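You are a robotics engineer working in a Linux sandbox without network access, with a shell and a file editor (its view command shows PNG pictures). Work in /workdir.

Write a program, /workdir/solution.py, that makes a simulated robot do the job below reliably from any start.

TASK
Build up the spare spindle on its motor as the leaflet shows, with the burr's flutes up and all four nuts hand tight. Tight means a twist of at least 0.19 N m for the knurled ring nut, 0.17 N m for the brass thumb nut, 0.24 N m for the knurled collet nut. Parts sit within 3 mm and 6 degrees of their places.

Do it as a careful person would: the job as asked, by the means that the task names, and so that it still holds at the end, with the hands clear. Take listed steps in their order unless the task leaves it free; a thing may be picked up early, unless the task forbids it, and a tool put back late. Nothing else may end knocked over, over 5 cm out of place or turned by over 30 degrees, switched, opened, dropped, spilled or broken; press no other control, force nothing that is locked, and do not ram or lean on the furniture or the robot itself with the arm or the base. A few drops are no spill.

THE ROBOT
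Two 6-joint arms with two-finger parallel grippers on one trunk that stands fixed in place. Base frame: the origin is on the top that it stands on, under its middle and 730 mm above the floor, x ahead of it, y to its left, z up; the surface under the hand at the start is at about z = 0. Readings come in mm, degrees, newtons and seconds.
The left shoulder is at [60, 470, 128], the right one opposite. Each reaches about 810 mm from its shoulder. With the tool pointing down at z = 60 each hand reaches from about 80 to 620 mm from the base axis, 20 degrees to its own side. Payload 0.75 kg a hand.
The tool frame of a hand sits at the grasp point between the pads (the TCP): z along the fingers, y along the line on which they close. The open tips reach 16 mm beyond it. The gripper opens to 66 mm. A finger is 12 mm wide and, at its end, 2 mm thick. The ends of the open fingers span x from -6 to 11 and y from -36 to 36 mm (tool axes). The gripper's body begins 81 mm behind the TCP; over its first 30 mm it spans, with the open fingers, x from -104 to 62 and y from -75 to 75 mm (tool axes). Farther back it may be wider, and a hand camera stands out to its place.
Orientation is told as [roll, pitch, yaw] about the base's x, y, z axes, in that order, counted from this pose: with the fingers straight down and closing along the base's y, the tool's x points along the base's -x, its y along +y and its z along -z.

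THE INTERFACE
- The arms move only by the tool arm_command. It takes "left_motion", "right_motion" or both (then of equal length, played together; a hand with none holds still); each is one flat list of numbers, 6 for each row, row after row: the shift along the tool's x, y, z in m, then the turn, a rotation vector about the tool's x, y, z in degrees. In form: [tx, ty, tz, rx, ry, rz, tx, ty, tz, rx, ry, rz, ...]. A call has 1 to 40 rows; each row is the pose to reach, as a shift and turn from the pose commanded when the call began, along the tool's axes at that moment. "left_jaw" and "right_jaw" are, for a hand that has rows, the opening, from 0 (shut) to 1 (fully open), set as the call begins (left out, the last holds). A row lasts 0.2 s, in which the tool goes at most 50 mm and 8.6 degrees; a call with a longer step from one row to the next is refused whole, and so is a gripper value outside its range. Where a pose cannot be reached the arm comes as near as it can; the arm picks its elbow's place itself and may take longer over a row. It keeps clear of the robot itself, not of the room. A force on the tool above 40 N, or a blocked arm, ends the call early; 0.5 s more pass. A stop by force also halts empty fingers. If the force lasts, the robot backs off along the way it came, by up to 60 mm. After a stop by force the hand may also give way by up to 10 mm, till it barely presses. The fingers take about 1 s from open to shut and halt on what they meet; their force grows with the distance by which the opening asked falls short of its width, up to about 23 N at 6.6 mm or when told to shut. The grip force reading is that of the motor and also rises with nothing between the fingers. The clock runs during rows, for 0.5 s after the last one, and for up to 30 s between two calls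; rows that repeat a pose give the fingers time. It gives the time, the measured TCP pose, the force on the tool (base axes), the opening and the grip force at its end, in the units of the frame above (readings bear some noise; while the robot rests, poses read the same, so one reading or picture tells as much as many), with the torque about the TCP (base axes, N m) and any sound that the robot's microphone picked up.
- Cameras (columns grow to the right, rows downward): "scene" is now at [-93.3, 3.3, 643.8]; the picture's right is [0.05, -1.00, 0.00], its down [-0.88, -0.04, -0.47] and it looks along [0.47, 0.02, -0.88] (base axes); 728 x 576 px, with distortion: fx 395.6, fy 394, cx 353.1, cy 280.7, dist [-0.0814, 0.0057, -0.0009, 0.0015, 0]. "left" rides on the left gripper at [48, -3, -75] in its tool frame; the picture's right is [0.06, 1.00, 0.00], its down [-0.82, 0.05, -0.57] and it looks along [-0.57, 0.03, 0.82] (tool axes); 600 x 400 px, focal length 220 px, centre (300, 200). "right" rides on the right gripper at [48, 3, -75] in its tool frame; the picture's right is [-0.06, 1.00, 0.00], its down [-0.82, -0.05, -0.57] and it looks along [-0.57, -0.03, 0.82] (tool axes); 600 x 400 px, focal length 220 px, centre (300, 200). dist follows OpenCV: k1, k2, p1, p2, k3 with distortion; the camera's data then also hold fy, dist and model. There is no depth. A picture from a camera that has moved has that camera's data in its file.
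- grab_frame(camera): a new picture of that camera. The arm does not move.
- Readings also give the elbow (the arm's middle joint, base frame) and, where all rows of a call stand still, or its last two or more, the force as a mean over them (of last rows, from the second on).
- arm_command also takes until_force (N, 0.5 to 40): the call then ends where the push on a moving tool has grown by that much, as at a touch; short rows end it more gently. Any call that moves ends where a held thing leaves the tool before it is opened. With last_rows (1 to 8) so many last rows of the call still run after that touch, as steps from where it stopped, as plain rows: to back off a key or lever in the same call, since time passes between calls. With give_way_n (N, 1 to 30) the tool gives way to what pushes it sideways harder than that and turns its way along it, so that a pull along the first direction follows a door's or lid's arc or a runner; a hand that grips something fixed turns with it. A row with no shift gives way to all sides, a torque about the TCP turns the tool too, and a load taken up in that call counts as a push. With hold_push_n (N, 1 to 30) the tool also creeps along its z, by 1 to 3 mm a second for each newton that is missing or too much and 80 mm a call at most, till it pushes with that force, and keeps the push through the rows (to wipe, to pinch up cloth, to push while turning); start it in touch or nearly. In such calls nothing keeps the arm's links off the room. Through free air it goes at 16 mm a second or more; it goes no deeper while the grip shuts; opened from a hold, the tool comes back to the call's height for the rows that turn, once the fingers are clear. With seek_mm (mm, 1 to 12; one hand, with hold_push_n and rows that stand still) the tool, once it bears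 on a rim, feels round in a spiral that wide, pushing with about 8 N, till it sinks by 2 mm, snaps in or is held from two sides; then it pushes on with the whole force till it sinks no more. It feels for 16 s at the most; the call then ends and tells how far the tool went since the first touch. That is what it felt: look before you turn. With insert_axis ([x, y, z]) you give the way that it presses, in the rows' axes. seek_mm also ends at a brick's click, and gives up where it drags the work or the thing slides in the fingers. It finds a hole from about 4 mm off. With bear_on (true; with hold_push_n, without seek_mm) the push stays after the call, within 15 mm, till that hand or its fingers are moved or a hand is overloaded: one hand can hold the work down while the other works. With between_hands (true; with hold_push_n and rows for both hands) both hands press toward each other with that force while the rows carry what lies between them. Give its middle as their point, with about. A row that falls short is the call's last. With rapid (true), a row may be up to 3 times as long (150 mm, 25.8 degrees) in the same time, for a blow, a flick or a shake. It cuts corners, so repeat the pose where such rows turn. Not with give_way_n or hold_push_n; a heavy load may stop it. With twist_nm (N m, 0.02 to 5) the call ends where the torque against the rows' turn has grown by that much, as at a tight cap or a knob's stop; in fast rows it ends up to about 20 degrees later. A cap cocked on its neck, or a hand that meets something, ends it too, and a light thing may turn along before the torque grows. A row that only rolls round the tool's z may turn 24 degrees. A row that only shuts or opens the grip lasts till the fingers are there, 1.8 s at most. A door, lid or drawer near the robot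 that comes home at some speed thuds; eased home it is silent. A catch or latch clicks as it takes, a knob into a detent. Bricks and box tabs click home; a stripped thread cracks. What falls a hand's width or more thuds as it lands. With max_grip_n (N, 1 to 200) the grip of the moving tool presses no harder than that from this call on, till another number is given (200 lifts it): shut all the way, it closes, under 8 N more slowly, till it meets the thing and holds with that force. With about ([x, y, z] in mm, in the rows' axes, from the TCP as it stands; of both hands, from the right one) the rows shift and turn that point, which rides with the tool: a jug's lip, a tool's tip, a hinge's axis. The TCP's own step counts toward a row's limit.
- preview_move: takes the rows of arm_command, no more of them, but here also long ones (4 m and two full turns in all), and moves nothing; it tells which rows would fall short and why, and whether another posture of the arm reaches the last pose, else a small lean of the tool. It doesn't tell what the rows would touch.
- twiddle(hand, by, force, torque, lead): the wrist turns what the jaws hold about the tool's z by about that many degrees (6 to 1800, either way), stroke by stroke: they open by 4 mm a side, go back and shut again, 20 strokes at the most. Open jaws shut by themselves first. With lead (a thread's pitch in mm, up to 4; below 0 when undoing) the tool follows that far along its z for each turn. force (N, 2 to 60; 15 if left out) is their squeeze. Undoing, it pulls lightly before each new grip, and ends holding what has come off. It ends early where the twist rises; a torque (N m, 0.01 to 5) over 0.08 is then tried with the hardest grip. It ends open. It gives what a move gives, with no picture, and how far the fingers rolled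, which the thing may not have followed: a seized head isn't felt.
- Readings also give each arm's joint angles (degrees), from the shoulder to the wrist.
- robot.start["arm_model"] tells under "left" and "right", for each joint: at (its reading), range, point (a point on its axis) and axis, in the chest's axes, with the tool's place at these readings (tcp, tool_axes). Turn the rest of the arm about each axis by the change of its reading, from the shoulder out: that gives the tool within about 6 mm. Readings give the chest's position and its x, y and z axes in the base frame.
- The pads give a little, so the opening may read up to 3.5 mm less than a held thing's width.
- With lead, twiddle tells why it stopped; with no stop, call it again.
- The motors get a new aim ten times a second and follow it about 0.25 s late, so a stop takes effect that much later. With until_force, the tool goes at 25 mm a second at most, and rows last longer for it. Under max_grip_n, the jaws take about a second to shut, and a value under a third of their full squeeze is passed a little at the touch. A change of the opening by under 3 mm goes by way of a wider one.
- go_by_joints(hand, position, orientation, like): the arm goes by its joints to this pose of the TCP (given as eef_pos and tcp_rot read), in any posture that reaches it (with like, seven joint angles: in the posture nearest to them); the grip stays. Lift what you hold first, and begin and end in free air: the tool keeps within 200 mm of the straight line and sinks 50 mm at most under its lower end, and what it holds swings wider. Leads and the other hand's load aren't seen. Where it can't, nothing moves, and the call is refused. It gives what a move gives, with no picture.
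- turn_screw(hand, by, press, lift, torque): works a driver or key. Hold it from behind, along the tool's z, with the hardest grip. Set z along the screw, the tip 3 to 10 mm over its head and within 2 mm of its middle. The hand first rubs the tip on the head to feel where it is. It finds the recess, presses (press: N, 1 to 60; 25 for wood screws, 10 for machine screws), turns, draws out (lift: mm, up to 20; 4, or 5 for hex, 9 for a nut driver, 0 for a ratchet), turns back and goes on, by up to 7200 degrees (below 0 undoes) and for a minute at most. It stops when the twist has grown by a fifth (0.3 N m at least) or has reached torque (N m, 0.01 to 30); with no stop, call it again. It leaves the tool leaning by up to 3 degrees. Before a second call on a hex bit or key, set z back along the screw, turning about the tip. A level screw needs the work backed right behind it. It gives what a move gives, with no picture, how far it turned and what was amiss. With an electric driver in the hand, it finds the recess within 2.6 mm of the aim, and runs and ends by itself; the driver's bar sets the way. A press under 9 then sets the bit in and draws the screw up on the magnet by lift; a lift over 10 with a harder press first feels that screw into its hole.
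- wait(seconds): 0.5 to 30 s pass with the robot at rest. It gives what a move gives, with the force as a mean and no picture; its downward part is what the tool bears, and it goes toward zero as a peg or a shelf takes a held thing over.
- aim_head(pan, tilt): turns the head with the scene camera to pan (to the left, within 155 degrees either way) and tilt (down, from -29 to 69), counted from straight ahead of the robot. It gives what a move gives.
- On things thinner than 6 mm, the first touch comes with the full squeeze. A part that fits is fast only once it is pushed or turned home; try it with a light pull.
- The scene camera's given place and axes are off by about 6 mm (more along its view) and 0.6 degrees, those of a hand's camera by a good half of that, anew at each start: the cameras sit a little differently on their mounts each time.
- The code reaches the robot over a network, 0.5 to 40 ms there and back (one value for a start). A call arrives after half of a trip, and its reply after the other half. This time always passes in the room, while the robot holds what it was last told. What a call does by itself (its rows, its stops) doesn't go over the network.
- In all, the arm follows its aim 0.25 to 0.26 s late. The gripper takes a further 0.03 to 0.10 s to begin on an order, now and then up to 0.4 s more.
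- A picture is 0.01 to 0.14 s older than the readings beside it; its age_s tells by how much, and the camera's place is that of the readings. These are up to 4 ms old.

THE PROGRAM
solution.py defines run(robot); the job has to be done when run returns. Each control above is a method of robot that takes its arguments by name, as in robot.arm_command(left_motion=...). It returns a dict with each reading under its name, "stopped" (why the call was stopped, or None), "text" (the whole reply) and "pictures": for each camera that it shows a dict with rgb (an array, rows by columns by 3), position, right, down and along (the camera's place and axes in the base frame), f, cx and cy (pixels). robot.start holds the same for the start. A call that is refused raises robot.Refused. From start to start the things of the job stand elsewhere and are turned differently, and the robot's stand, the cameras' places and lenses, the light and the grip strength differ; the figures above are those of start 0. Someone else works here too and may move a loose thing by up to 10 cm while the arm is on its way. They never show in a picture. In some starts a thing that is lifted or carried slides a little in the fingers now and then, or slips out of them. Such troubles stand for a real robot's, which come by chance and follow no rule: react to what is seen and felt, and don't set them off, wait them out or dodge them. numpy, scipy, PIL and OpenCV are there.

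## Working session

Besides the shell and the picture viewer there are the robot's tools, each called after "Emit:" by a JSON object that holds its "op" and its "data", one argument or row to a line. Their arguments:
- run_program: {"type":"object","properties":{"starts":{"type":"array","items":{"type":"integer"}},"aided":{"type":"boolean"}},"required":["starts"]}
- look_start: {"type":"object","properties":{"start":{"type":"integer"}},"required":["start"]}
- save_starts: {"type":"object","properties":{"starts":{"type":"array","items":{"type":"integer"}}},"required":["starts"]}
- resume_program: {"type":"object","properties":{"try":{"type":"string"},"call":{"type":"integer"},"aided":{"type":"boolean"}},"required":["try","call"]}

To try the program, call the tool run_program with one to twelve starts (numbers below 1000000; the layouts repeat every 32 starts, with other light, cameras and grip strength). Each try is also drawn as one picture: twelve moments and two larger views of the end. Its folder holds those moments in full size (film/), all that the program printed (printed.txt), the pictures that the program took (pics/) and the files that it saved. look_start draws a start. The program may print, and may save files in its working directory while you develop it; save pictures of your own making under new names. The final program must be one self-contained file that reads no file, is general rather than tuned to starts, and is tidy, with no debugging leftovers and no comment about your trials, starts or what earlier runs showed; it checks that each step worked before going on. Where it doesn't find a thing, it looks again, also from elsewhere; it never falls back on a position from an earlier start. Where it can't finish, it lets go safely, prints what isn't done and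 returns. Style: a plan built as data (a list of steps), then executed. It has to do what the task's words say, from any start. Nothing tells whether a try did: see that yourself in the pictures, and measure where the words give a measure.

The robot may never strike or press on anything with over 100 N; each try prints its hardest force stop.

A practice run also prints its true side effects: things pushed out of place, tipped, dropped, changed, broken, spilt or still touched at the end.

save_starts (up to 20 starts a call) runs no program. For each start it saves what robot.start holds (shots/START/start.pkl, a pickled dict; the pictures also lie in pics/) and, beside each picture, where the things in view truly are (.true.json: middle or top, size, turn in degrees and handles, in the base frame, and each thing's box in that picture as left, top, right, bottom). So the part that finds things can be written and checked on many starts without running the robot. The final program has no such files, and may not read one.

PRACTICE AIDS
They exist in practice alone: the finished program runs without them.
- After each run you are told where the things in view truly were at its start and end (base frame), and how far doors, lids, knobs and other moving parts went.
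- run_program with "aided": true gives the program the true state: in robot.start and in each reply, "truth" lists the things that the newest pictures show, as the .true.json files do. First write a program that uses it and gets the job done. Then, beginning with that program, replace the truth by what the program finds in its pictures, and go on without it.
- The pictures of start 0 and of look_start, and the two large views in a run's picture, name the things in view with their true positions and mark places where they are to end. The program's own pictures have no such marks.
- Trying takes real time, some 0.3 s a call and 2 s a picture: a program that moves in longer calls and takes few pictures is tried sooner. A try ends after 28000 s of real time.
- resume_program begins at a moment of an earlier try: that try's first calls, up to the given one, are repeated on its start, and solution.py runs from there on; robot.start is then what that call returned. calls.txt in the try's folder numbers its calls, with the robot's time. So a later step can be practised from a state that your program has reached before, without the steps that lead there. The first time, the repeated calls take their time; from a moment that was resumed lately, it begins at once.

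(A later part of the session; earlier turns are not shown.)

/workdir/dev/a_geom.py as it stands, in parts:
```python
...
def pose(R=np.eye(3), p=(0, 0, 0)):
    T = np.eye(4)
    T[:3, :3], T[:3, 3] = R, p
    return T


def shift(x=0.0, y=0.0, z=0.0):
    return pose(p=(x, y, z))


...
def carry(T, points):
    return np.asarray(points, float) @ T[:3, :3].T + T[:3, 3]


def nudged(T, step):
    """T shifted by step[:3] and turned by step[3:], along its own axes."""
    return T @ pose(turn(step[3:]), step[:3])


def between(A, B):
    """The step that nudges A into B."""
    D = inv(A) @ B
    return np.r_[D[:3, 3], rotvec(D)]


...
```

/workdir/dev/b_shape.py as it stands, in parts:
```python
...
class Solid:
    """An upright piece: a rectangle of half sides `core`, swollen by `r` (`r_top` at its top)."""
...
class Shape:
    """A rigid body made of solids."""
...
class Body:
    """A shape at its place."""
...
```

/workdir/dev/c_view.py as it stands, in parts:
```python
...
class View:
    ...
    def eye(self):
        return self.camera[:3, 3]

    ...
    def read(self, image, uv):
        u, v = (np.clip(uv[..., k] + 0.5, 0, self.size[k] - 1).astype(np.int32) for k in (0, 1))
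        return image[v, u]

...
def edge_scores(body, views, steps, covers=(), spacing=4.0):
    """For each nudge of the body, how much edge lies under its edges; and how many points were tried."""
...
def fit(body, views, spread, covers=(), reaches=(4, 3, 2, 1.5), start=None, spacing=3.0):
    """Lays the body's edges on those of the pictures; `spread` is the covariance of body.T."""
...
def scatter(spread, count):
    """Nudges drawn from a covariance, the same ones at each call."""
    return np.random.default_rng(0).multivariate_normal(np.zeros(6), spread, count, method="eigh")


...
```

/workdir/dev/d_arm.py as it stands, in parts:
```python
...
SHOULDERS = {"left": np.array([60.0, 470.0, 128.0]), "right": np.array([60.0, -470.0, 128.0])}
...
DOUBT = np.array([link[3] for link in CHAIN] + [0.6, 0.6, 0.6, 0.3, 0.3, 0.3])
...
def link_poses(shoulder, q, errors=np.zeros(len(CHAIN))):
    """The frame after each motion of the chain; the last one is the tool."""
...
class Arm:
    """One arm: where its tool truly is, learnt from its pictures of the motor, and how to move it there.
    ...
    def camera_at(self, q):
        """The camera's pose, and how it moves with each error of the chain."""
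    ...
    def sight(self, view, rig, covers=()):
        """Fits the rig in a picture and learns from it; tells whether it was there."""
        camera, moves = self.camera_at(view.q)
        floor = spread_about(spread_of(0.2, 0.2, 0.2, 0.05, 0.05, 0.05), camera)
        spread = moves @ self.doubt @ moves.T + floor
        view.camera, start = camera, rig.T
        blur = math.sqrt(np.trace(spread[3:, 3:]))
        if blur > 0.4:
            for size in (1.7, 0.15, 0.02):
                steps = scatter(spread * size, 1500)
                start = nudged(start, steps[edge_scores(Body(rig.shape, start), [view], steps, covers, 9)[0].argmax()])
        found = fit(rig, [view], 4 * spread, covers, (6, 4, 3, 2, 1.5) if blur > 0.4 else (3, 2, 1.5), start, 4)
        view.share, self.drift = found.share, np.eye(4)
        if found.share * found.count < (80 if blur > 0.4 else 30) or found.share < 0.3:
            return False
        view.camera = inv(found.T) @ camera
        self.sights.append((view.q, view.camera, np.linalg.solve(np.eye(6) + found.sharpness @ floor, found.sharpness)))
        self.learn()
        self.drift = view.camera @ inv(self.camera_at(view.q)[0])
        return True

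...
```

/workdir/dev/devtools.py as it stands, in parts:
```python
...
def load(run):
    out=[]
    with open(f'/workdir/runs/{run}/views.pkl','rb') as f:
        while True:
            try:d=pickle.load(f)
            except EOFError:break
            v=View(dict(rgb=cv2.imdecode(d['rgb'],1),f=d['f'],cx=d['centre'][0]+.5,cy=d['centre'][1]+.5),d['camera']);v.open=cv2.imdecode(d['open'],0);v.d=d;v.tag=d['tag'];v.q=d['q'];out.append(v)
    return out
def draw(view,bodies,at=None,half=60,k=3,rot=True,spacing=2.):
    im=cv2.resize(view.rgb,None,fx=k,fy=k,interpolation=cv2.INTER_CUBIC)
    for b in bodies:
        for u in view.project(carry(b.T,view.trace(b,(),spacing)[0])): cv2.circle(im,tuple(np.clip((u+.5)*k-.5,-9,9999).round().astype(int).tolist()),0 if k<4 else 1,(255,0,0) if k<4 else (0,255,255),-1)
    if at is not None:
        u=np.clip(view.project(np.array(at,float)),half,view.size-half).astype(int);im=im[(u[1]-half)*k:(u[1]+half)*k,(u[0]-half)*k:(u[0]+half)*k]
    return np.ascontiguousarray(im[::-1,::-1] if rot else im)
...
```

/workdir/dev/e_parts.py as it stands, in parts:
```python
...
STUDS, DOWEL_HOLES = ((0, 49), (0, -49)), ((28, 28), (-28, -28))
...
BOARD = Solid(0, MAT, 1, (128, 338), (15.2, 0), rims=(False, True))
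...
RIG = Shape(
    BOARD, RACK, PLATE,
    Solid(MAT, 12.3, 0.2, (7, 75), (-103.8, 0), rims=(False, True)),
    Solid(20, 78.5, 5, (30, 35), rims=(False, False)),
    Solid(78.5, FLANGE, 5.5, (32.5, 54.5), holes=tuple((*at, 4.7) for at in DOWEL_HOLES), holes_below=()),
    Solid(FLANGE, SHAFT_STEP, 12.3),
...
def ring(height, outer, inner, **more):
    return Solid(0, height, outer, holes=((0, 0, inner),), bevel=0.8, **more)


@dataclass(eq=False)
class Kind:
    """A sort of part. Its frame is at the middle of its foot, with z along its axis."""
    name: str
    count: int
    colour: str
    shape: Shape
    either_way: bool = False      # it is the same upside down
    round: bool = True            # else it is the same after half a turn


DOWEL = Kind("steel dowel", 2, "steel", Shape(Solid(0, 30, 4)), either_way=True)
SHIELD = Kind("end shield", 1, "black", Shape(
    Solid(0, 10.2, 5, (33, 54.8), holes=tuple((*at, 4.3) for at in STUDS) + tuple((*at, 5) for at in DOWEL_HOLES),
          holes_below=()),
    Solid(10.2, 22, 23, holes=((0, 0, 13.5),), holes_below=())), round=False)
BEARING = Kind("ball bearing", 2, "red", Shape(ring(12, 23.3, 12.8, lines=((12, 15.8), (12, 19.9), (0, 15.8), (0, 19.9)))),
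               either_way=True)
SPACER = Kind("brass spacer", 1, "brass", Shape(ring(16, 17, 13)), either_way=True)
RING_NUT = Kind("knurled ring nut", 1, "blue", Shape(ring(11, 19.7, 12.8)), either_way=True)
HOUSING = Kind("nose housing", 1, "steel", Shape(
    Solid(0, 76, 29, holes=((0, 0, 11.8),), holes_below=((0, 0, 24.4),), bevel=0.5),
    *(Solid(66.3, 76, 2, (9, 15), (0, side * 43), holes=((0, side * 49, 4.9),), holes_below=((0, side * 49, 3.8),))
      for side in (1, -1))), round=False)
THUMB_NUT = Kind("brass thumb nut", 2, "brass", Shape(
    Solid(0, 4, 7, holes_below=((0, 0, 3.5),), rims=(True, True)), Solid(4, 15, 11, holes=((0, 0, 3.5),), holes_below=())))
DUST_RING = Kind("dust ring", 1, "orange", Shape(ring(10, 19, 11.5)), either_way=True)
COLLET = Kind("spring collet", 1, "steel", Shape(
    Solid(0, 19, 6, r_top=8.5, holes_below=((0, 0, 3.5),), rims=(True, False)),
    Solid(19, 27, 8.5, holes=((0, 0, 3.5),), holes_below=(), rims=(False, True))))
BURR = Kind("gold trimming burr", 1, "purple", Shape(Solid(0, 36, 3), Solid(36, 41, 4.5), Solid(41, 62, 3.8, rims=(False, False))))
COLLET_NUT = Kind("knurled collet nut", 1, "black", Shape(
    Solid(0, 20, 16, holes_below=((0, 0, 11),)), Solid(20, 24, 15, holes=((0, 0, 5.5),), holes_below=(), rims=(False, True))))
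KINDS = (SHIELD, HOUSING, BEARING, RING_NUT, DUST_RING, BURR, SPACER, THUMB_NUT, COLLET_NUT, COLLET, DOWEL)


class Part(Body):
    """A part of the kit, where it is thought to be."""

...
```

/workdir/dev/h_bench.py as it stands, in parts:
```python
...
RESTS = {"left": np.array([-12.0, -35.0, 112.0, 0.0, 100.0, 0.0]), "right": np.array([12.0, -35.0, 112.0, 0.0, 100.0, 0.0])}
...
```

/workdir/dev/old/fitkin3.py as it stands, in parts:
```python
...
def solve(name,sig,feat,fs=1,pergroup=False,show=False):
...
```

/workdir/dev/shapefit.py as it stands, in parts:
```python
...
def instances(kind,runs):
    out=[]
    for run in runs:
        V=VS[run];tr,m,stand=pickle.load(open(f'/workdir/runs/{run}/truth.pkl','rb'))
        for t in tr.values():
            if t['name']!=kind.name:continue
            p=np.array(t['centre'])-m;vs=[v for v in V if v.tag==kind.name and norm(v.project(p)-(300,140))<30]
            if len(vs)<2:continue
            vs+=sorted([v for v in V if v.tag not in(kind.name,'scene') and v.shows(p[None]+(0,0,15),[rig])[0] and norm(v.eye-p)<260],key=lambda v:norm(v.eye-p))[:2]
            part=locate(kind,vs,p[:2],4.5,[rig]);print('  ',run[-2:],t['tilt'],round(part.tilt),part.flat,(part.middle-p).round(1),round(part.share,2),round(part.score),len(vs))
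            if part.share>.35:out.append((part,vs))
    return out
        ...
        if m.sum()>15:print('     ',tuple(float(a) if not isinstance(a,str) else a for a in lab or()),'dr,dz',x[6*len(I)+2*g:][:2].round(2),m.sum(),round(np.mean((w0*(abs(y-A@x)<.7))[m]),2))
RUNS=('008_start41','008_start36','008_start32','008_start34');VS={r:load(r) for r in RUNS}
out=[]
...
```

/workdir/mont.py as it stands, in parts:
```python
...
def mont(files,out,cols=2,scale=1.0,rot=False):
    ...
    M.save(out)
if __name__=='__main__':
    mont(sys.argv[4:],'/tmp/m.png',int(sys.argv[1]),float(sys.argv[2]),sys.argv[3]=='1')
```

View /tmp/m.png

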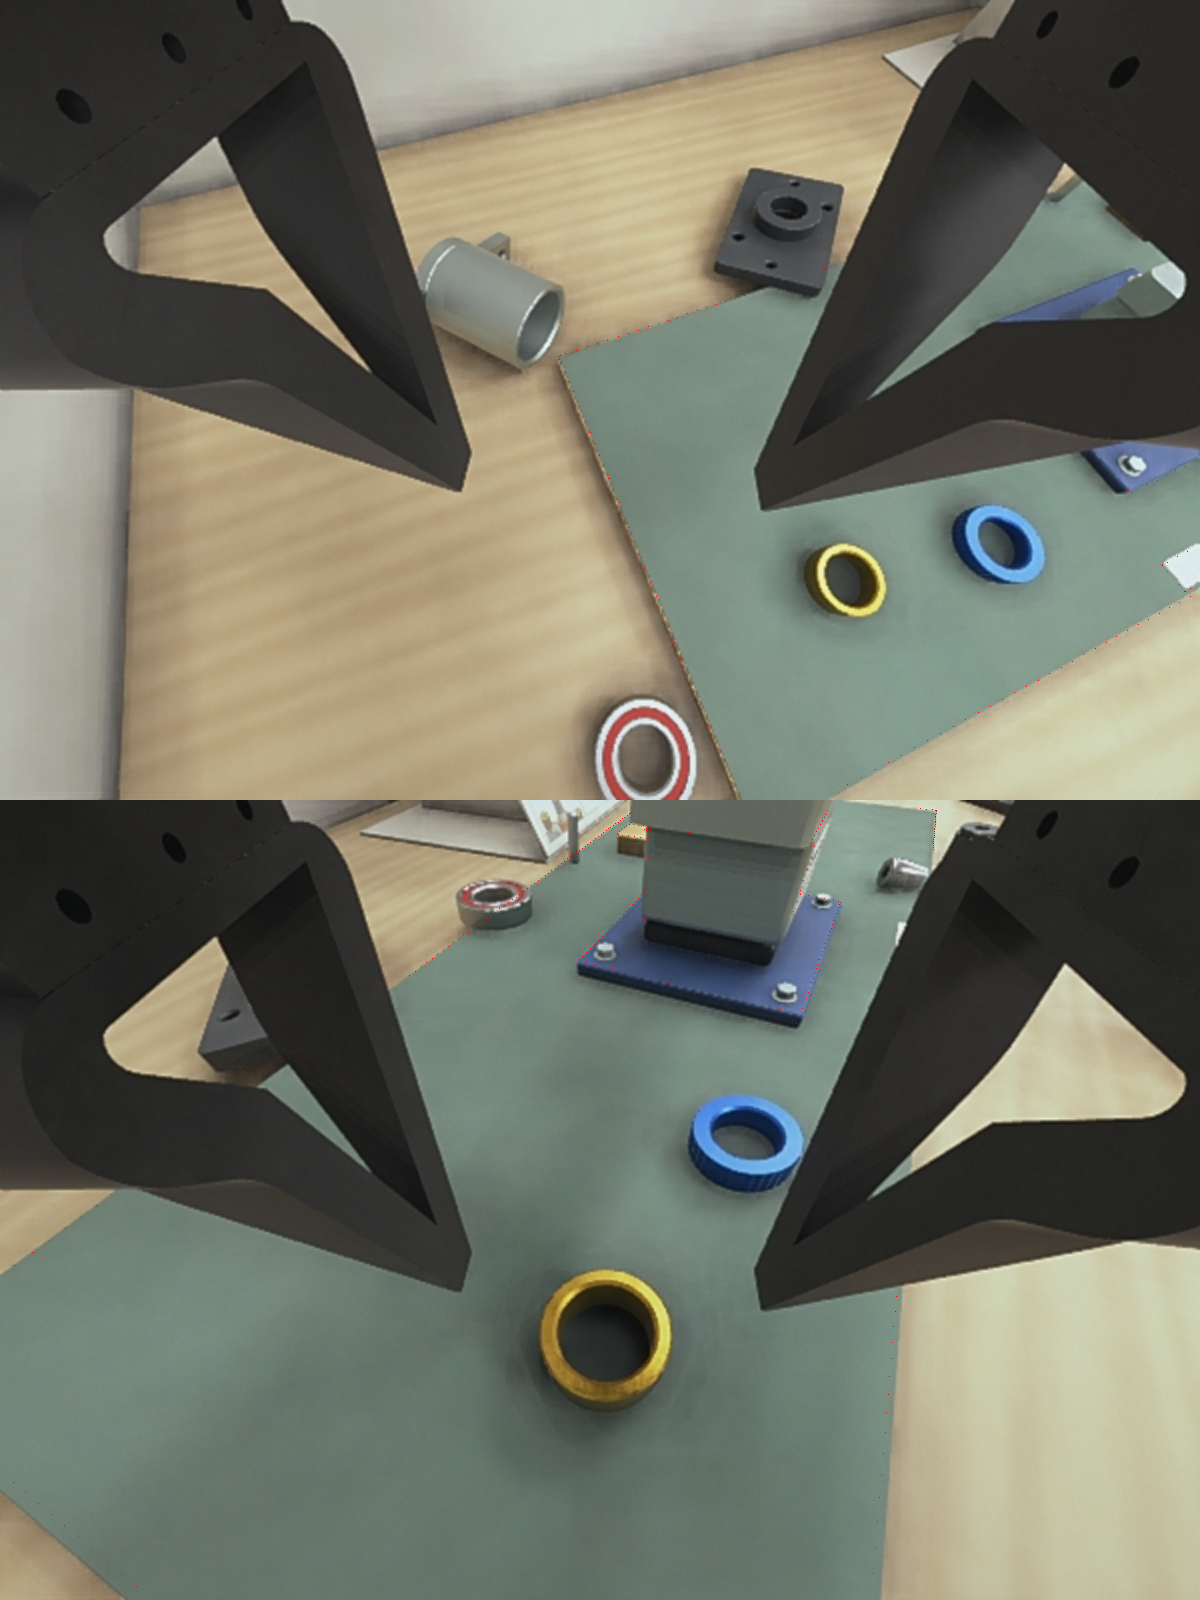

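```bash
cd /tmp; export OPENBLAS_NUM_THREADS=1; cat > /tmp/t1.py <<'E'
import sys;sys.path.insert(0,'/workdir/dev')
from devtools import *
V=load('008_start36');rig=Body(RIG,np.eye(4))
v=V[3]
ims=[draw(v,[rig],p,24,8,spacing=3) for p in ((144,339,12),(0,339,12),(-114,250,12))]
v=V[2]
ims+=[draw(v,[rig],p,24,8,spacing=3) for p in ((-114,339,12),(-114,100,12),(-114,250,12))]
mont(ims,'/tmp/m.png',3)
E
python t1.py; cat /workdir/runs/008_start36/solution.py
```

```text
import sys;sys.path.insert(0,'/workdir/dev')
from devtools import *
def run(robot):
    b=Bench(robot);log('stand',b.stand[:3,3])
    tr={}
    def truth(r):
        for t in r.get('truth') or []: tr[t['name'],tuple(t['centre'])]=t
    truth(robot.start)
    old=robot.grab_frame
    def gf(**k):
        r=old(**k);truth(r);return r
    robot.grab_frame=gf
    def look(arm,tag='survey'):
        v=arm.snap();C=v.camera;t=time.time();ok=arm.sight(v,b.rig)
        log(arm.hand,tag,ok,round(v.share,2),between(C,v.camera),'drift',between(v.camera,arm.camera_at(v.q)[0]),'t',arm.reply['time'],round(time.time()-t,1));keep(v,tag,hand=arm.hand,ok=ok);return v
    b.look=look
    for h in HANDS: b.arms[h].follow(route(b.arms[h],RESTS[h],b.bodies()))
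    keep(head_view(robot),'scene')
    for h in HANDS: b.survey(h);log(h,b.arms[h].errors)
    m=np.array([t for t in tr.values() if t['name']=='spindle motor'][0]['centre'])*(1,1,0)
    pickle.dump((tr,m,b.stand),open('truth.pkl','wb'))
    L=[t for t in tr.values() if any(t['name']==k.name for k in KINDS)]
    for t in L:
        r=max(t['size'][:2])/2 if t['tilt']<20 else max(t['size'])/2
        b.parts.append(Body(Shape(Solid(*t['foot_top_z'],r)),shift(*(np.array(t['centre'])-m)[:2])));b.parts[-1].t=t
    for h in('right','left'):
        arm=b.arms[h];done=set()
        for p in b.parts:
            n=p.t['name']
            if (p.middle[1]>0)!=(h=='left') or (n,p.t['tilt']>5) in done: continue
            if p.t['tilt']<20 and robot.start['time']>=0 and n=='steel dowel' and False: continue
            done.add((n,p.t['tilt']>5));az=heading(p.middle-arm.root[:3,3]);big=n in('end shield','nose housing')
            for da,lean in((-25,0),(25,45)):
                g=viewpoint(arm,p.middle,b.bodies(p),az+da,lean,190 if big else 125,12)
                if g is None: log('no view',n);continue
                try:b.go(arm,g)
                except Trouble as e: log('trouble',e);continue
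                v=look(arm,n)
    arm=b.arms['left']
    for k,at in enumerate(((0,250,120),(-60,200,150),(60,150,200))):
        T=facing(-50,15,at);b.go(arm,arm.joints(T));log('arrive',between(T,arm.tool),arm.sag,arm.play)
        for dz in(20,10,4,0,0):
            T=shift(0,0,-dz)@T;arm.glide(T);log(' down',dz,between(T,arm.tool),arm.sag,arm.play)
        for d in((1,0,0),(0,-1,0),(-2,1,1)):
            T=shift(*d)@T
            for i in range(3): arm.glide(T);log(' step',d,between(T,arm.tool),arm.sag,arm.play)
        t=arm.reply['time'];arm.reset_aim();log('reset',between(T,arm.tool),arm.reply['time']-t,arm.reply['text'][:300])
    for h in HANDS:pickle.dump((b.arms[h].errors,b.arms[h].lens,b.arms[h].sights),open(h+'.pkl','wb'))
```

View /tmp/m.png

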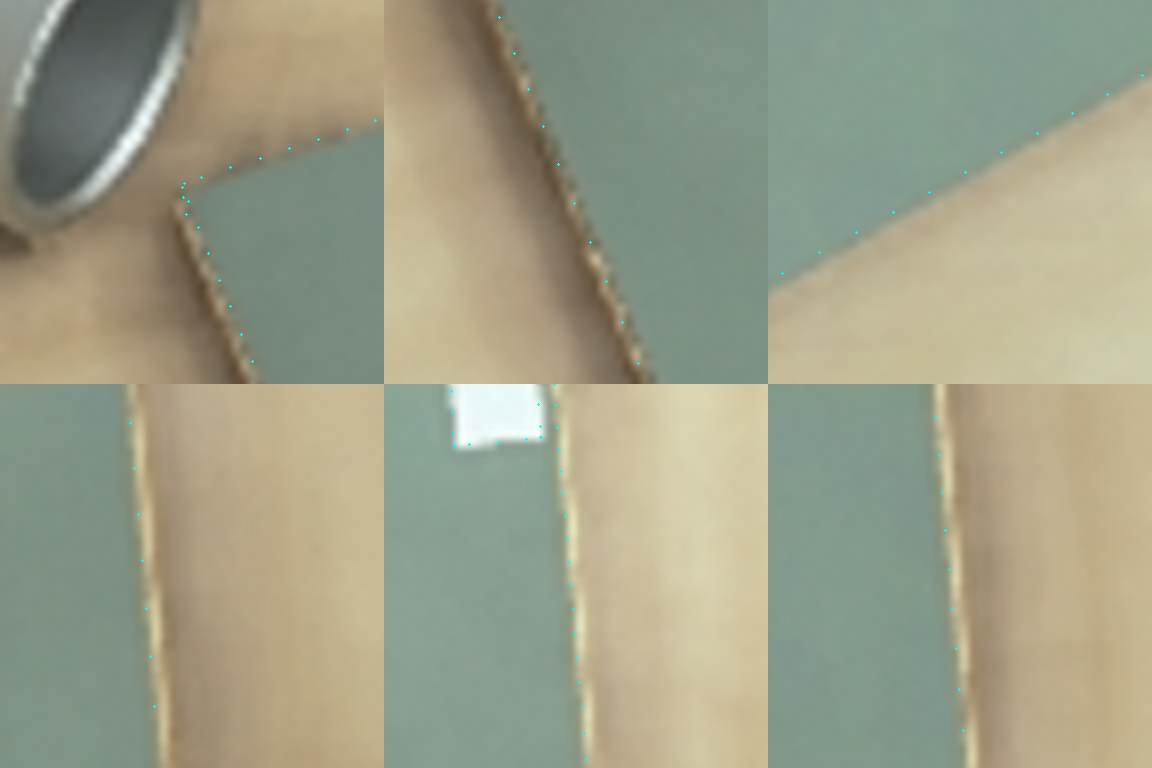

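```bash
cd /workdir/dev; python - <<'E'
import re
s=open('d_arm.py').read()
old=s[s.index("        view.camera, start = camera, rig.T\n"):s.index("        view.camera = inv(found.T) @ camera\n")]
new='''        view.camera, start, self.drift = camera, rig.T, np.eye(4)
        found = fit(rig, [view], 4 * spread, covers, (3, 2, 1.5), start, 4)
        if found.share < 0.85 or len(self.sights) < 5:
            spread = spread + 9 * floor
            for size in (1.7, 0.15, 0.02):
                steps = scatter(spread * size, 1200)
                start = nudged(start, steps[edge_scores(Body(rig.shape, start), [view], steps, covers, 9)[0].argmax()])
            second = fit(rig, [view], 4 * spread, covers, (6, 4, 3, 2, 1.5), start, 4)
            found = second if second.share > found.share + 0.03 else found
        view.share = found.share
        if found.share * found.count < (80 if len(self.sights) < 3 else 30) or found.share < 0.45:
            return False
'''
s=s.replace(old,new)
open('d_arm.py','w').write(s)
E
cat > /workdir/dev/replay.py <<'E'
import os,sys;sys.path.insert(0,'/workdir/dev');os.chdir('/tmp')
from devtools import *
import e_parts
def replay(run,rig,verbose=False):
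    V=load(run);tr,m,stand=pickle.load(open(f'/workdir/runs/{run}/truth.pkl','rb'))
    for h in HANDS:
        a=Arm.__new__(Arm);a.root=stand@pose(p=SHOULDERS[h]);a.lens=pickle.load(open(f'/workdir/runs/{run}/{h}.pkl','rb'))[1]
        a.errors,a.doubt=np.zeros(len(DOUBT)),np.diag(DOUBT**2);a.sights=[];a.drift=np.eye(4);o=[]
        for v in V:
            if v.d.get('hand')!=h:continue
            C=a.camera_at(v.q)[0];ok=a.sight(v,rig);o.append(f"{v.share:.2f}{'' if ok else '!'}/{norm(between(C,v.camera)[:3]):.1f}");v.__dict__.pop('grain',None)
        print(run[-2:],h[0],' '.join(o))
    return V
if __name__=='__main__':
    for low in (False,True):
        BOARD.rims=(low,True)
        for run in ('008_start41','008_start36','008_start32','008_start34'): replay(run,Body(RIG,np.eye(4)))
E
cd /tmp; export OPENBLAS_NUM_THREADS=1; time python /workdir/dev/replay.py
```

```text
41 l 0.90/5.9 0.91/1.7 0.93/2.5 0.86/1.3 0.85/1.4 0.85/0.9 0.68/1.8 1.00!/0.0 0.81/1.9 0.87/0.3 0.84/0.6 0.87/0.3 0.97/0.3 0.83/0.4 0.70/1.7 0.88/0.3 0.78/0.7
41 r 0.86/11.6 0.88/1.8 0.88/1.2 0.92/0.8 0.80/0.8 0.63/0.8 0.82/0.3 0.90/0.2 0.74/0.3 0.88/0.7 0.72/0.4 0.87/0.5 0.77/0.5 0.74/0.2 0.81/0.3 0.89/0.1 0.73/0.7
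36 l 0.91/2.6 0.94/1.7 0.89/2.7 0.85/0.5 0.90/1.8 0.69/0.7 0.80/2.2 0.92/1.7 0.76/0.6 0.77/2.9 0.79/2.8 0.86!/0.0 0.90!/0.0 0.85/0.9 0.81/1.8
36 r 0.86/9.2 0.90/5.4 0.95/2.2 0.90/2.9 0.84/0.9 0.96/1.7 0.82/1.8 0.77/1.2 0.46/0.3 0.81/1.8 0.83/0.8 0.86/0.8 0.88/1.0 0.87/0.5 0.80/1.0 0.83/1.3 0.90/0.2
32 l 0.87/12.2 0.89/2.2 0.84/1.6 0.81/1.0 0.88/0.5 0.97!/0.0 1.00/2.2 0.87/0.9 0.52/1.5 0.81/0.5 0.90/0.6 1.00!/0.0 0.77/0.1 0.87/0.1 0.79/0.5 0.92/0.3 0.76/1.1
32 r 0.90/12.6 0.92/3.3 0.99/1.0 0.93/1.2 0.87/0.7 0.96/0.5 0.82/0.8 0.91/0.5 0.80/0.3 0.88/0.5 0.84/0.4 0.92/0.4 0.79/0.3 0.85/0.3 0.74/0.1 0.87/1.3 0.66/1.4
34 l 0.90/10.0 0.87/0.9 0.86/1.5 0.73/0.6 0.87/1.2 0.90/2.4 0.78/0.8 0.80/1.1 0.74/2.1 0.76/0.7 0.89!/0.0 0.73!/0.0 0.88/0.5 0.75/0.2 0.86/0.3 0.86/0.6
34 r 0.89/8.2 0.90/1.5 0.96/1.5 0.91/1.1 0.84/1.0 0.72/0.6 0.86/0.4 0.90/1.2 0.88/0.6 0.93/1.8 0.85/1.4 0.91/0.7 0.87/0.1 0.95!/0.0 0.73/0.5 0.76/0.7 0.95/0.2 0.90/0.2 0.84/0.7
41 l 0.90/5.9 0.92/1.9 0.87/0.7 0.88/1.3 0.85/1.1 0.81/1.5 0.68/2.0 1.00/0.6 0.79/1.9 0.89/0.6 0.85/1.1 0.76/0.1 0.98/0.7 0.83/0.4 0.67/0.7 0.83/0.2 0.79/0.9
41 r 0.86/11.6 0.85/1.8 0.87/1.4 0.90/0.7 0.80/0.8 0.67/1.1 0.66/0.5 0.91/0.3 0.73/0.2 0.67/0.3 0.73/0.2 0.87/0.5 0.77/0.5 0.73/0.2 0.80/0.2 0.59/0.1 0.75/0.7
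36 l 0.91/2.6 0.94/1.9 0.79/2.7 0.83/0.6 0.91/1.7 0.52/0.6 0.80/2.1 0.93/1.7 0.80/2.4 0.77/1.8 0.79/3.0 0.94/0.4 0.90!/0.0 0.85/0.6 0.79/1.6
36 r 0.86/9.2 0.92/5.1 0.93/2.3 0.87/2.8 0.84/0.8 0.94/2.1 0.82/1.2 0.67/1.3 0.51/2.4 0.83/2.3 0.83/1.1 0.87/0.6 0.84/1.5 0.87/0.4 0.81/1.0 0.84/1.2 0.83/0.2
32 l 0.87/12.2 0.90/2.4 0.72/1.5 0.81/1.2 0.87/0.8 0.90/3.0 1.00/4.2 0.87/1.4 0.52/1.2 0.84/0.7 0.90/0.2 0.90!/0.0 0.81/0.1 0.88/0.1 0.78/0.8 0.92/0.2 0.76/1.0
32 r 0.90/12.6 0.92/3.4 0.97/0.7 0.91/1.0 0.87/0.7 0.96/0.5 0.79/0.9 0.91/0.6 0.80/0.4 0.87/0.5 0.86/0.4 0.92/0.5 0.79/0.1 0.91/0.4 0.76/0.2 0.87/1.3 0.68/1.4
34 l 0.90/10.0 0.87/0.8 0.83/1.0 0.71/1.1 0.87/1.7 0.90/2.8 0.78/1.4 0.81/1.3 0.74/2.7 0.86/0.6 0.87!/0.0 0.71!/0.0 0.83/0.4 0.74/0.6 0.87/0.5 0.85/0.5
34 r 0.89/8.2 0.92/1.4 0.95/1.6 0.89/1.0 0.83/1.0 0.75/1.1 0.86/0.3 0.91/0.6 0.84/0.3 0.93/2.2 0.84/1.5 0.89/0.8 0.87/0.1 0.71!/0.0 0.82/0.7 0.80/0.8 0.85/0.2 0.88/0.7 0.85/0.5
real	0m33.705s
user	0m31.880s
sys	0m2.289s
```

```bash
cd /tmp; export OPENBLAS_NUM_THREADS=1; cat > t2.py <<'E'
import os,sys;sys.path.insert(0,'/workdir/dev')
from devtools import *
def replay(run,rig,fs,h):
    V=load(run);tr,m,stand=pickle.load(open(f'/workdir/runs/{run}/truth.pkl','rb'))
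    a=Arm.__new__(Arm);a.root=stand@pose(p=SHOULDERS[h]);a.lens=pickle.load(open(f'/workdir/runs/{run}/{h}.pkl','rb'))[1]
    a.errors,a.doubt=np.zeros(len(DOUBT)),np.diag(DOUBT**2);a.sights=[];a.drift=np.eye(4);o=[];S=[]
    for v in V:
        if v.d.get('hand')!=h:continue
        v.f*=fs;C=a.camera_at(v.q)[0];ok=a.sight(v,rig);v.__dict__.pop('grain',None)
        if ok:S.append(v.share)
    chi=[]
    for q,seen,w in a.sights:
        miss=between(np.eye(4),seen@inv(a.camera_at(q)[0]));chi.append(miss@w@miss)
    print(run[-2:],h[0],round(v.f,1),fs,round(np.mean(S),3),'chi',round(np.mean(chi),1),round(np.median(chi),1),a.errors[-6:])
for run in('008_start36','008_start41','008_start34'):
  for h in HANDS:
    for fs in(.99,1,1.01): replay(run,Body(RIG,np.eye(4)),fs,h)
E
python t2.py
```

```text
36 l 218.2 0.99 0.837 chi 19.6 12.9 [ 0.47  1.32  0.87  0.08  0.18 -0.  ]
36 l 220.4 1 0.837 chi 23.6 11.9 [0.26 0.27 0.26 0.05 0.12 0.02]
36 l 222.6 1.01 0.84 chi 31.6 18.9 [ 0.56 -1.09 -0.64  0.13 -0.06 -0.15]
36 r 220.4 0.99 0.839 chi 30.6 15.5 [ 0.24  1.05  0.8  -0.04  0.11 -0.  ]
36 r 220.4 1 0.838 chi 17.6 11.0 [ 0.43  0.19  0.2  -0.02  0.15 -0.  ]
36 r 220.4 1.01 0.837 chi 35.7 14.5 [ 0.51 -0.85 -0.49 -0.06  0.21  0.04]
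41 l 218.2 0.99 0.839 chi 4.4 3.6 [-0.07  1.35  0.99 -0.14  0.18  0.15]
41 l 220.4 1 0.846 chi 5.4 2.7 [-0.37  0.02  0.16 -0.08  0.21  0.25]
41 l 222.6 1.01 0.849 chi 7.4 3.5 [-0.11 -0.74 -0.57 -0.11  0.26  0.25]
41 r 220.4 0.99 0.816 chi 5.0 4.8 [-0.17  1.11  0.87 -0.17  0.07  0.05]
41 r 220.4 1 0.814 chi 2.5 1.6 [ 0.15  0.27  0.26 -0.22  0.14  0.01]
41 r 220.4 1.01 0.814 chi 4.3 2.6 [ 0.53 -0.64 -0.43 -0.28  0.23 -0.03]
34 l 218.2 0.99 0.822 chi 5.1 2.4 [-0.35  1.15  0.66  0.03 -0.05  0.15]
34 l 220.4 1 0.826 chi 3.7 1.8 [-0.47  0.03 -0.1  -0.01 -0.04  0.17]
34 l 222.6 1.01 0.823 chi 6.0 4.3 [-0.65 -0.91 -0.64 -0.07 -0.01  0.22]
34 r 220.4 0.99 0.859 chi 7.7 4.2 [-0.1   1.61  1.25  0.06 -0.05 -0.02]
34 r 220.4 1 0.866 chi 4.3 3.0 [-0.07  0.68  0.59  0.02  0.01  0.01]
34 r 220.4 1.01 0.866 chi 8.9 5.3 [ 0.27 -0.7  -0.37 -0.09  0.1  -0.01]
```

```bash
cd /tmp; export OPENBLAS_NUM_THREADS=1; cat > t3.py <<'E'
import json,collections,numpy as np
S=collections.defaultdict(set)
for s in range(36):
    L=json.load(open(f'/workdir/shots/{s}/pics/000_scene.true.json'))['things']
    m=[t for t in L if t['name']=='spindle motor'][0]
    for t in L:
        S[t['name']].add(tuple(t['size']))
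        if 'board' in t['name']: S['rel'].add((tuple(np.subtract(t['centre'],m['centre']).tolist()),t['yaw'],m['yaw'],t['tilt']))
for k,v in S.items():print(k,v)
E
python t3.py
cat > t2.py <<'E'
import os,sys;sys.path.insert(0,'/workdir/dev')
from devtools import *
def replay(run,rig,h):
    V=load(run);tr,m,stand=pickle.load(open(f'/workdir/runs/{run}/truth.pkl','rb'))
    a=Arm.__new__(Arm);a.root=stand@pose(p=SHOULDERS[h]);a.lens=pickle.load(open(f'/workdir/runs/{run}/{h}.pkl','rb'))[1]
    a.errors,a.doubt=np.zeros(len(DOUBT)),np.diag(DOUBT**2);a.sights=[];a.drift=np.eye(4);o=[];S=[]
    for v in V:
        if v.d.get('hand')!=h:continue
        ok=a.sight(v,rig);v.__dict__.pop('grain',None)
        if ok:S.append(v)
    for (q,seen,w),v in zip(a.sights,S):
        C=a.camera_at(q)[0];miss=between(np.eye(4),seen@inv(C));print(h[0],q.round(0),round(miss@w@miss,1),round(v.share,2),np.r_[seen[:3,3]-C[:3,3],miss[3:]])
    pickle.dump((a.root,a.lens,a.sights),open(f'/tmp/s_{run}_{h}.pkl','wb'))
for h in HANDS: replay('008_start36',Body(RIG,np.eye(4)),h)
E
python t2.py
```

```text
steel dowel {(8.0, 8.0, 30.0)}
end shield {(120.0, 76.0, 22.0)}
ball bearing {(47.0, 47.0, 12.0)}
brass spacer {(34.0, 34.0, 16.0)}
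nose housing {(120.0, 58.0, 76.0)}
dust ring {(38.0, 38.0, 10.0)}
spring collet {(17.0, 17.0, 27.0)}
gold trimming burr {(9.0, 9.0, 62.0)}
knurled ring nut {(40.0, 40.0, 11.0)}
brass thumb nut {(22.0, 22.0, 15.0)}
knurled collet nut {(32.0, 32.0, 24.0)}
spindle motor {(140.0, 120.0, 204.0)}
spindle kit board {(680.0, 260.0, 24.0)}
rel {((15.0, 0.0, -102.0), -90.0, -90.0, 0)}
spindle leaflet {(420.0, 193.0, 265.0)}
l [-55.   2.  84.   1.  99.  11.] 10.8 0.91 [-0.17  0.65  0.41 -0.03  0.04  0.11]
l [-70. -14. 116.   5.  86.  28.] 12.6 0.94 [-0.12 -1.26  0.89  0.06  0.03  0.16]
l [-18.  -9. 110.   0.  89.   6.] 42.4 0.89 [ 0.16 -0.48 -0.2   0.05 -0.17 -0.57]
l [-28.  15.  84.  -0.  81.   7.] 6.0 0.85 [-0.51 -0.69  0.12  0.05  0.05 -0.01]
l [-43.  25.  69.  -5.  77.  32.] 17.6 0.9 [ 0.1   0.26 -1.19 -0.08 -0.   -0.05]
l [-36.  31.  66.  -0.  83.  24.] 1.7 0.69 [ 0.48 -0.14 -0.4  -0.1   0.05 -0.03]
l [-53.   7. 125.  68.  29. -98.] 0.3 0.8 [ 0.05 -2.81 -1.28  0.02 -0.44  0.02]
l [-46.  36.  69.  -6.  64.  28.] 21.7 0.92 [0.12 0.57 0.18 0.09 0.07 0.23]
l [-43.  22. 109. -67.  16.  81.] 28.9 0.76 [-0.03  0.58  0.54  0.39  0.14 -0.04]
l [-46.  -6. 130.   0.  55.  22.] 137.6 0.77 [ 1.32 -1.13 -0.54 -0.45 -0.05 -0.02]
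l [-64. -22. 155.  47.  30. -83.] 11.9 0.79 [ 0.62 -0.12  0.25  0.14  0.03  0.11]
l [-59.   4. 119.  -1.  57.  25.] 9.2 0.85 [-0.33 -0.59  0.36  0.04  0.   -0.09]
l [ -80.   -8.  152.   88.   31. -126.] 6.5 0.81 [ 0.16  0.39 -0.83 -0.1  -0.05 -0.11]
r [ 58.  10.  73.  -1. 102.  -6.] 7.6 0.86 [-0.21 -0.32  0.52 -0.06 -0.01 -0.04]
r [ 72.   1. 102.  -3.  88. -27.] 78.3 0.9 [ 0.18  1.55  0.26 -0.03  0.04 -0.5 ]
r [ 31.  -7. 110.   3.  88.   1.] 12.4 0.95 [ 0.49  0.49 -0.73  0.01 -0.    0.14]
r [ 27.  -2. 109.  10.  63. -36.] 25.7 0.9 [-1.23  0.41 -0.18 -0.05  0.09 -0.1 ]
r [48. 22. 72.  3. 78. -7.] 7.3 0.84 [ 0.3  -0.51 -0.4   0.07  0.04  0.08]
r [ 52.  28.  85. -15.  48.  38.] 21.2 0.96 [0.31 0.11 0.78 0.28 0.02 0.09]
r [  44.   20.  118.  148.   18. -153.] 14.3 0.82 [-0.5  -0.18  0.23 -0.19  0.27 -0.18]
r [ 26.   2. 125.  -3.  46.  28.] 3.4 0.77 [-0.18 -0.19  0.33 -0.04 -0.04 -0.15]
r [   2.   -2.  147.   90.   35. -126.] 11.0 0.46 [-0.99 -0.01 -0.21 -0.07  0.27 -0.15]
r [61. 21. 87.  1. 75. 24.] 48.0 0.81 [-0.58  0.51 -0.9  -0.1   0.05  0.21]
r [  47.    9.  126.   78.   31. -106.] 5.1 0.83 [-0.03  0.19 -0.47 -0.01 -0.03 -0.02]
r [ 34.   4. 114.  -4.  53.  29.] 1.0 0.86 [-0.31  0.47  0.11 -0.08 -0.04 -0.07]
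r [  13.   -2.  139.   78.   34. -109.] 4.9 0.88 [-0.03 -0.12  0.37  0.06 -0.05 -0.06]
r [ 46.  16. 101.   1.  65.  44.] 8.9 0.87 [-0.07 -0.17  0.32 -0.12 -0.09 -0.02]
r [  25.   -3.  141.   78.   36. -114.] 25.2 0.8 [ 0.49  0.14  0.36  0.14 -0.13 -0.11]
r [ 67.  -6. 133.   1.  55.  22.] 17.4 0.83 [ 0.3  -0.25  0.87  0.11  0.33 -0.12]
r [  33.  -16.  162.   80.   43. -130.] 6.6 0.9 [ 0.14  0.   -0.06  0.1  -0.03  0.14]
```

```bash
cd /tmp; export OPENBLAS_NUM_THREADS=1; cat > t2.py <<'E'
import os,sys;sys.path.insert(0,'/workdir/dev')
from devtools import *
JI=[5,8,12,16,17,20]
def replay(run,rig,h):
    V=load(run);tr,m,stand=pickle.load(open(f'/workdir/runs/{run}/truth.pkl','rb'))
    a=Arm.__new__(Arm);a.root=stand@pose(p=SHOULDERS[h]);a.lens=pickle.load(open(f'/workdir/runs/{run}/{h}.pkl','rb'))[1]
    a.errors,a.doubt=np.zeros(len(DOUBT)),np.diag(DOUBT**2);a.sights=[];a.drift=np.eye(4);o=[];S=[];prev=RESTS[h]
    for v in V:
        if v.d.get('hand')!=h:continue
        v.dir=np.sign(v.q-prev);prev=v.q
        ok=a.sight(v,rig);v.__dict__.pop('grain',None)
        if ok:S.append(v)
    rows=[]
    for (q,seen,w),v in zip(a.sights,S):
        C,mv=a.camera_at(q);miss=between(np.eye(4),seen@inv(C));F=link_poses(a.root,q,a.errors)
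        tq=[]
        for j in JI:
            tot=0
            for k,mass,off in ((10,.8,0),(13,.8,0),(19,.7,-110)):
                if k>j: tot+=mass*np.cross(carry(F[k],(0,0,off))-F[j][:3,3],-UP)@F[j][:3,CHAIN[j][0]%3]/100
            tq.append(tot)
        rows.append((mv,miss,w,v.dir,np.array(tq)))
    for name,ex in (('none',lambda mv,d,t:np.zeros((6,0))),('backlash',lambda mv,d,t:mv[:,JI]*d),('flex',lambda mv,d,t:mv[:,JI]*t),('gsign',lambda mv,d,t:mv[:,JI]*np.tanh(t*10)),('b+f',lambda mv,d,t:np.c_[mv[:,JI]*d,mv[:,JI]*t])):
        Js=[np.c_[mv,ex(mv,d,t)] for mv,_,_,d,t in rows];n=Js[0].shape[1]
        P=np.diag(np.r_[DOUBT**-2,np.ones(n-27)/.5**2]);A=P+sum(J.T@r[2]@J for J,r in zip(Js,rows));b=np.r_[-a.errors/DOUBT**2,np.zeros(n-27)]+sum(J.T@r[2]@r[1] for J,r in zip(Js,rows))
        x=np.linalg.solve(A,b);print(run[-2:],h[0],name,round(sum((r[1]-J@x)@r[2]@(r[1]-J@x) for J,r in zip(Js,rows))),x[27:])
for run in('008_start36','008_start34','008_start32'):
  for h in HANDS: replay(run,Body(RIG,np.eye(4)),h)
E
python t2.py
```

```text
36 l none 256 []
36 l backlash 179 [-0.02 -0.13 -0.19 -0.08 -0.11 -0.11]
36 l flex 227 [-0.18  0.05  0.01  0.45  0.31  0.  ]
36 l gsign 224 [-1.01  0.06  0.02  0.17  0.05  0.  ]
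36 l b+f 153 [-0.02 -0.17 -0.2  -0.05 -0.12 -0.12 -0.11  0.05 -0.09  0.69  0.35  0.  ]
36 r none 281 []
36 r backlash 221 [-0.05 -0.03 -0.05 -0.01  0.03 -0.1 ]
36 r flex 275 [ 0.07  0.01  0.04 -0.16  0.29  0.  ]
36 r gsign 275 [ 0.11 -0.   -0.08 -0.05  0.06  0.  ]
36 r b+f 212 [-0.04 -0.05 -0.05 -0.01  0.03 -0.12 -0.22  0.03  0.04  0.23  0.18  0.  ]
34 l none 51 []
34 l backlash 47 [ 0.    0.01 -0.01 -0.02 -0.03  0.01]
34 l flex 44 [-0.06 -0.   -0.05  0.26  0.21  0.  ]
34 l gsign 44 [-0.3   0.03  0.    0.08  0.04  0.  ]
34 l b+f 41 [ 0.01 -0.   -0.01  0.   -0.03 -0.01 -0.07 -0.   -0.06  0.36  0.17  0.  ]
34 r none 78 []
34 r backlash 74 [ 0.02  0.01  0.   -0.01  0.   -0.01]
34 r flex 74 [-0.01  0.02 -0.03 -0.05  0.02  0.  ]
34 r gsign 77 [-0.02  0.   -0.08  0.01  0.01  0.  ]
34 r b+f 69 [ 0.02 -0.   -0.   -0.01  0.   -0.02 -0.01  0.02 -0.03 -0.06  0.07  0.  ]
32 l none 43 []
32 l backlash 35 [-0.   -0.   -0.01 -0.05  0.03 -0.02]
32 l flex 39 [ 0.04  0.02 -0.    0.06 -0.21  0.  ]
32 l gsign 39 [ 0.3  -0.06  0.04  0.07 -0.01  0.  ]
32 l b+f 31 [-0.   -0.02 -0.01 -0.04  0.02 -0.02  0.01  0.02  0.01  0.05 -0.13  0.  ]
32 r none 44 []
32 r backlash 41 [ 0.01  0.02 -0.   -0.    0.    0.  ]
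32 r flex 42 [ 0.08  0.    0.05  0.03 -0.19  0.  ]
32 r gsign 42 [ 0.06  0.05  0.07 -0.   -0.04  0.  ]
32 r b+f 39 [ 0.01  0.01 -0.01 -0.01 -0.    0.    0.02 -0.    0.06 -0.02 -0.19  0.  ]
```

```bash
cd /workdir/dev
python - <<'E'
s=open('e_parts.py').read()
a=s.index('@dataclass(eq=False)\nclass Kind');b=s.index('KINDS = ')
s=s[:a]+'''@dataclass(eq=False)
class Kind:
    """A sort of part. Its frame is at the middle of its foot, with z along its axis."""
    name: str
    count: int
    colour: str
    shape: Shape
    width: float                  # where it is pinched
    heights: tuple                # at which it may be pinched, the best one first
    either_way: bool = False      # it is the same upside down
    round: bool = True            # else it is the same after half a turn


DOWEL = Kind("steel dowel", 2, "steel", Shape(Solid(0, 30, 3.95, bevel=0.7)), 8, (24,), either_way=True)
SHIELD = Kind("end shield", 1, "black", Shape(
    Solid(0, 10.2, 5, (33, 54.8), holes=tuple((*at, 4.3) for at in STUDS) + tuple((*at, 5) for at in DOWEL_HOLES),
          holes_below=()),
    Solid(10.2, 22, 23, holes=((0, 0, 13.5),), holes_below=())), 46, (17,), round=False)
BEARING = Kind("ball bearing", 2, "red", Shape(ring(12, 23.3, 12.8, lines=((12, 15.8), (12, 19.9), (0, 15.8), (0, 19.9)))),
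               47, (7,), either_way=True)
SPACER = Kind("brass spacer", 1, "brass", Shape(ring(16, 17, 13)), 34, (9,), either_way=True)
RING_NUT = Kind("knurled ring nut", 1, "blue", Shape(ring(11, 19.7, 12.8)), 40, (6.5,), either_way=True)
HOUSING = Kind("nose housing", 1, "steel", Shape(
    Solid(0, 76, 29, holes=((0, 0, 11.8),), holes_below=((0, 0, 24.4),), bevel=0.5),
    *(Solid(66.3, 76, 2, (9, 15), (0, side * 43), holes=((0, side * 49, 4.9),), holes_below=((0, side * 49, 3.8),))
      for side in (1, -1))), 58, (64, 48, 38, 30), round=False)
THUMB_NUT = Kind("brass thumb nut", 2, "brass", Shape(
    Solid(0, 4, 7, holes_below=((0, 0, 3.35),)), Solid(4, 15, 10.7, holes=((0, 0, 3.35),), holes_below=())), 22, (10,))
DUST_RING = Kind("dust ring", 1, "orange", Shape(ring(10, 18.9, 11.1)), 38, (6,), either_way=True)
COLLET = Kind("spring collet", 1, "steel", Shape(
    Solid(0, 19, 6.1, r_top=8.3, holes_below=((0, 0, 4.5),), rims=(True, False)),
    Solid(19, 27, 8.3, holes=((0, 0, 3.2),), holes_below=(), rims=(False, True))), 17, (23,))
BURR = Kind("gold trimming burr", 1, "purple", Shape(Solid(0, 36, 3), Solid(36, 41, 4.4), Solid(41, 62, 3.9, rims=(False, False))),
            8, (52,))
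COLLET_NUT = Kind("knurled collet nut", 1, "black", Shape(
    Solid(0, 20, 15.7, holes_below=((0, 0, 11),)), Solid(20, 24, 14.6, holes=((0, 0, 5.5),), holes_below=(), rims=(False, True))),
    32, (13,))
'''+s[b:]
open('e_parts.py','w').write(s)
E
cd /tmp; export OPENBLAS_NUM_THREADS=1; cat > /tmp/t1.py <<'E'
import sys;sys.path.insert(0,'/workdir/dev')
from devtools import *
ims=[]
for run in('008_start41','008_start36'):
  for v in load(run):
    if 'burr' in v.tag: ims.append(draw(v,[Body(BURR.shape,shift(95,-290,12))],(95,-290,45),64,4,spacing=4))
mont(ims,'/tmp/m.png',2)
E
python t1.py; ls /workdir/runs/004_start18/pics | head -30
```

```text
000_left.json
000_left.png
000_right.json
000_right.png
000_scene.json
000_scene.png
002_right.json
002_right.png
004_right.json
004_right.png
007_right.json
007_right.png
009_right.json
009_right.png
011_right.json
011_right.png
015_left.json
015_left.png
018_left.json
018_left.png
020_left.json
020_left.png
022_left.json
022_left.png
024_scene.json
024_scene.png
```

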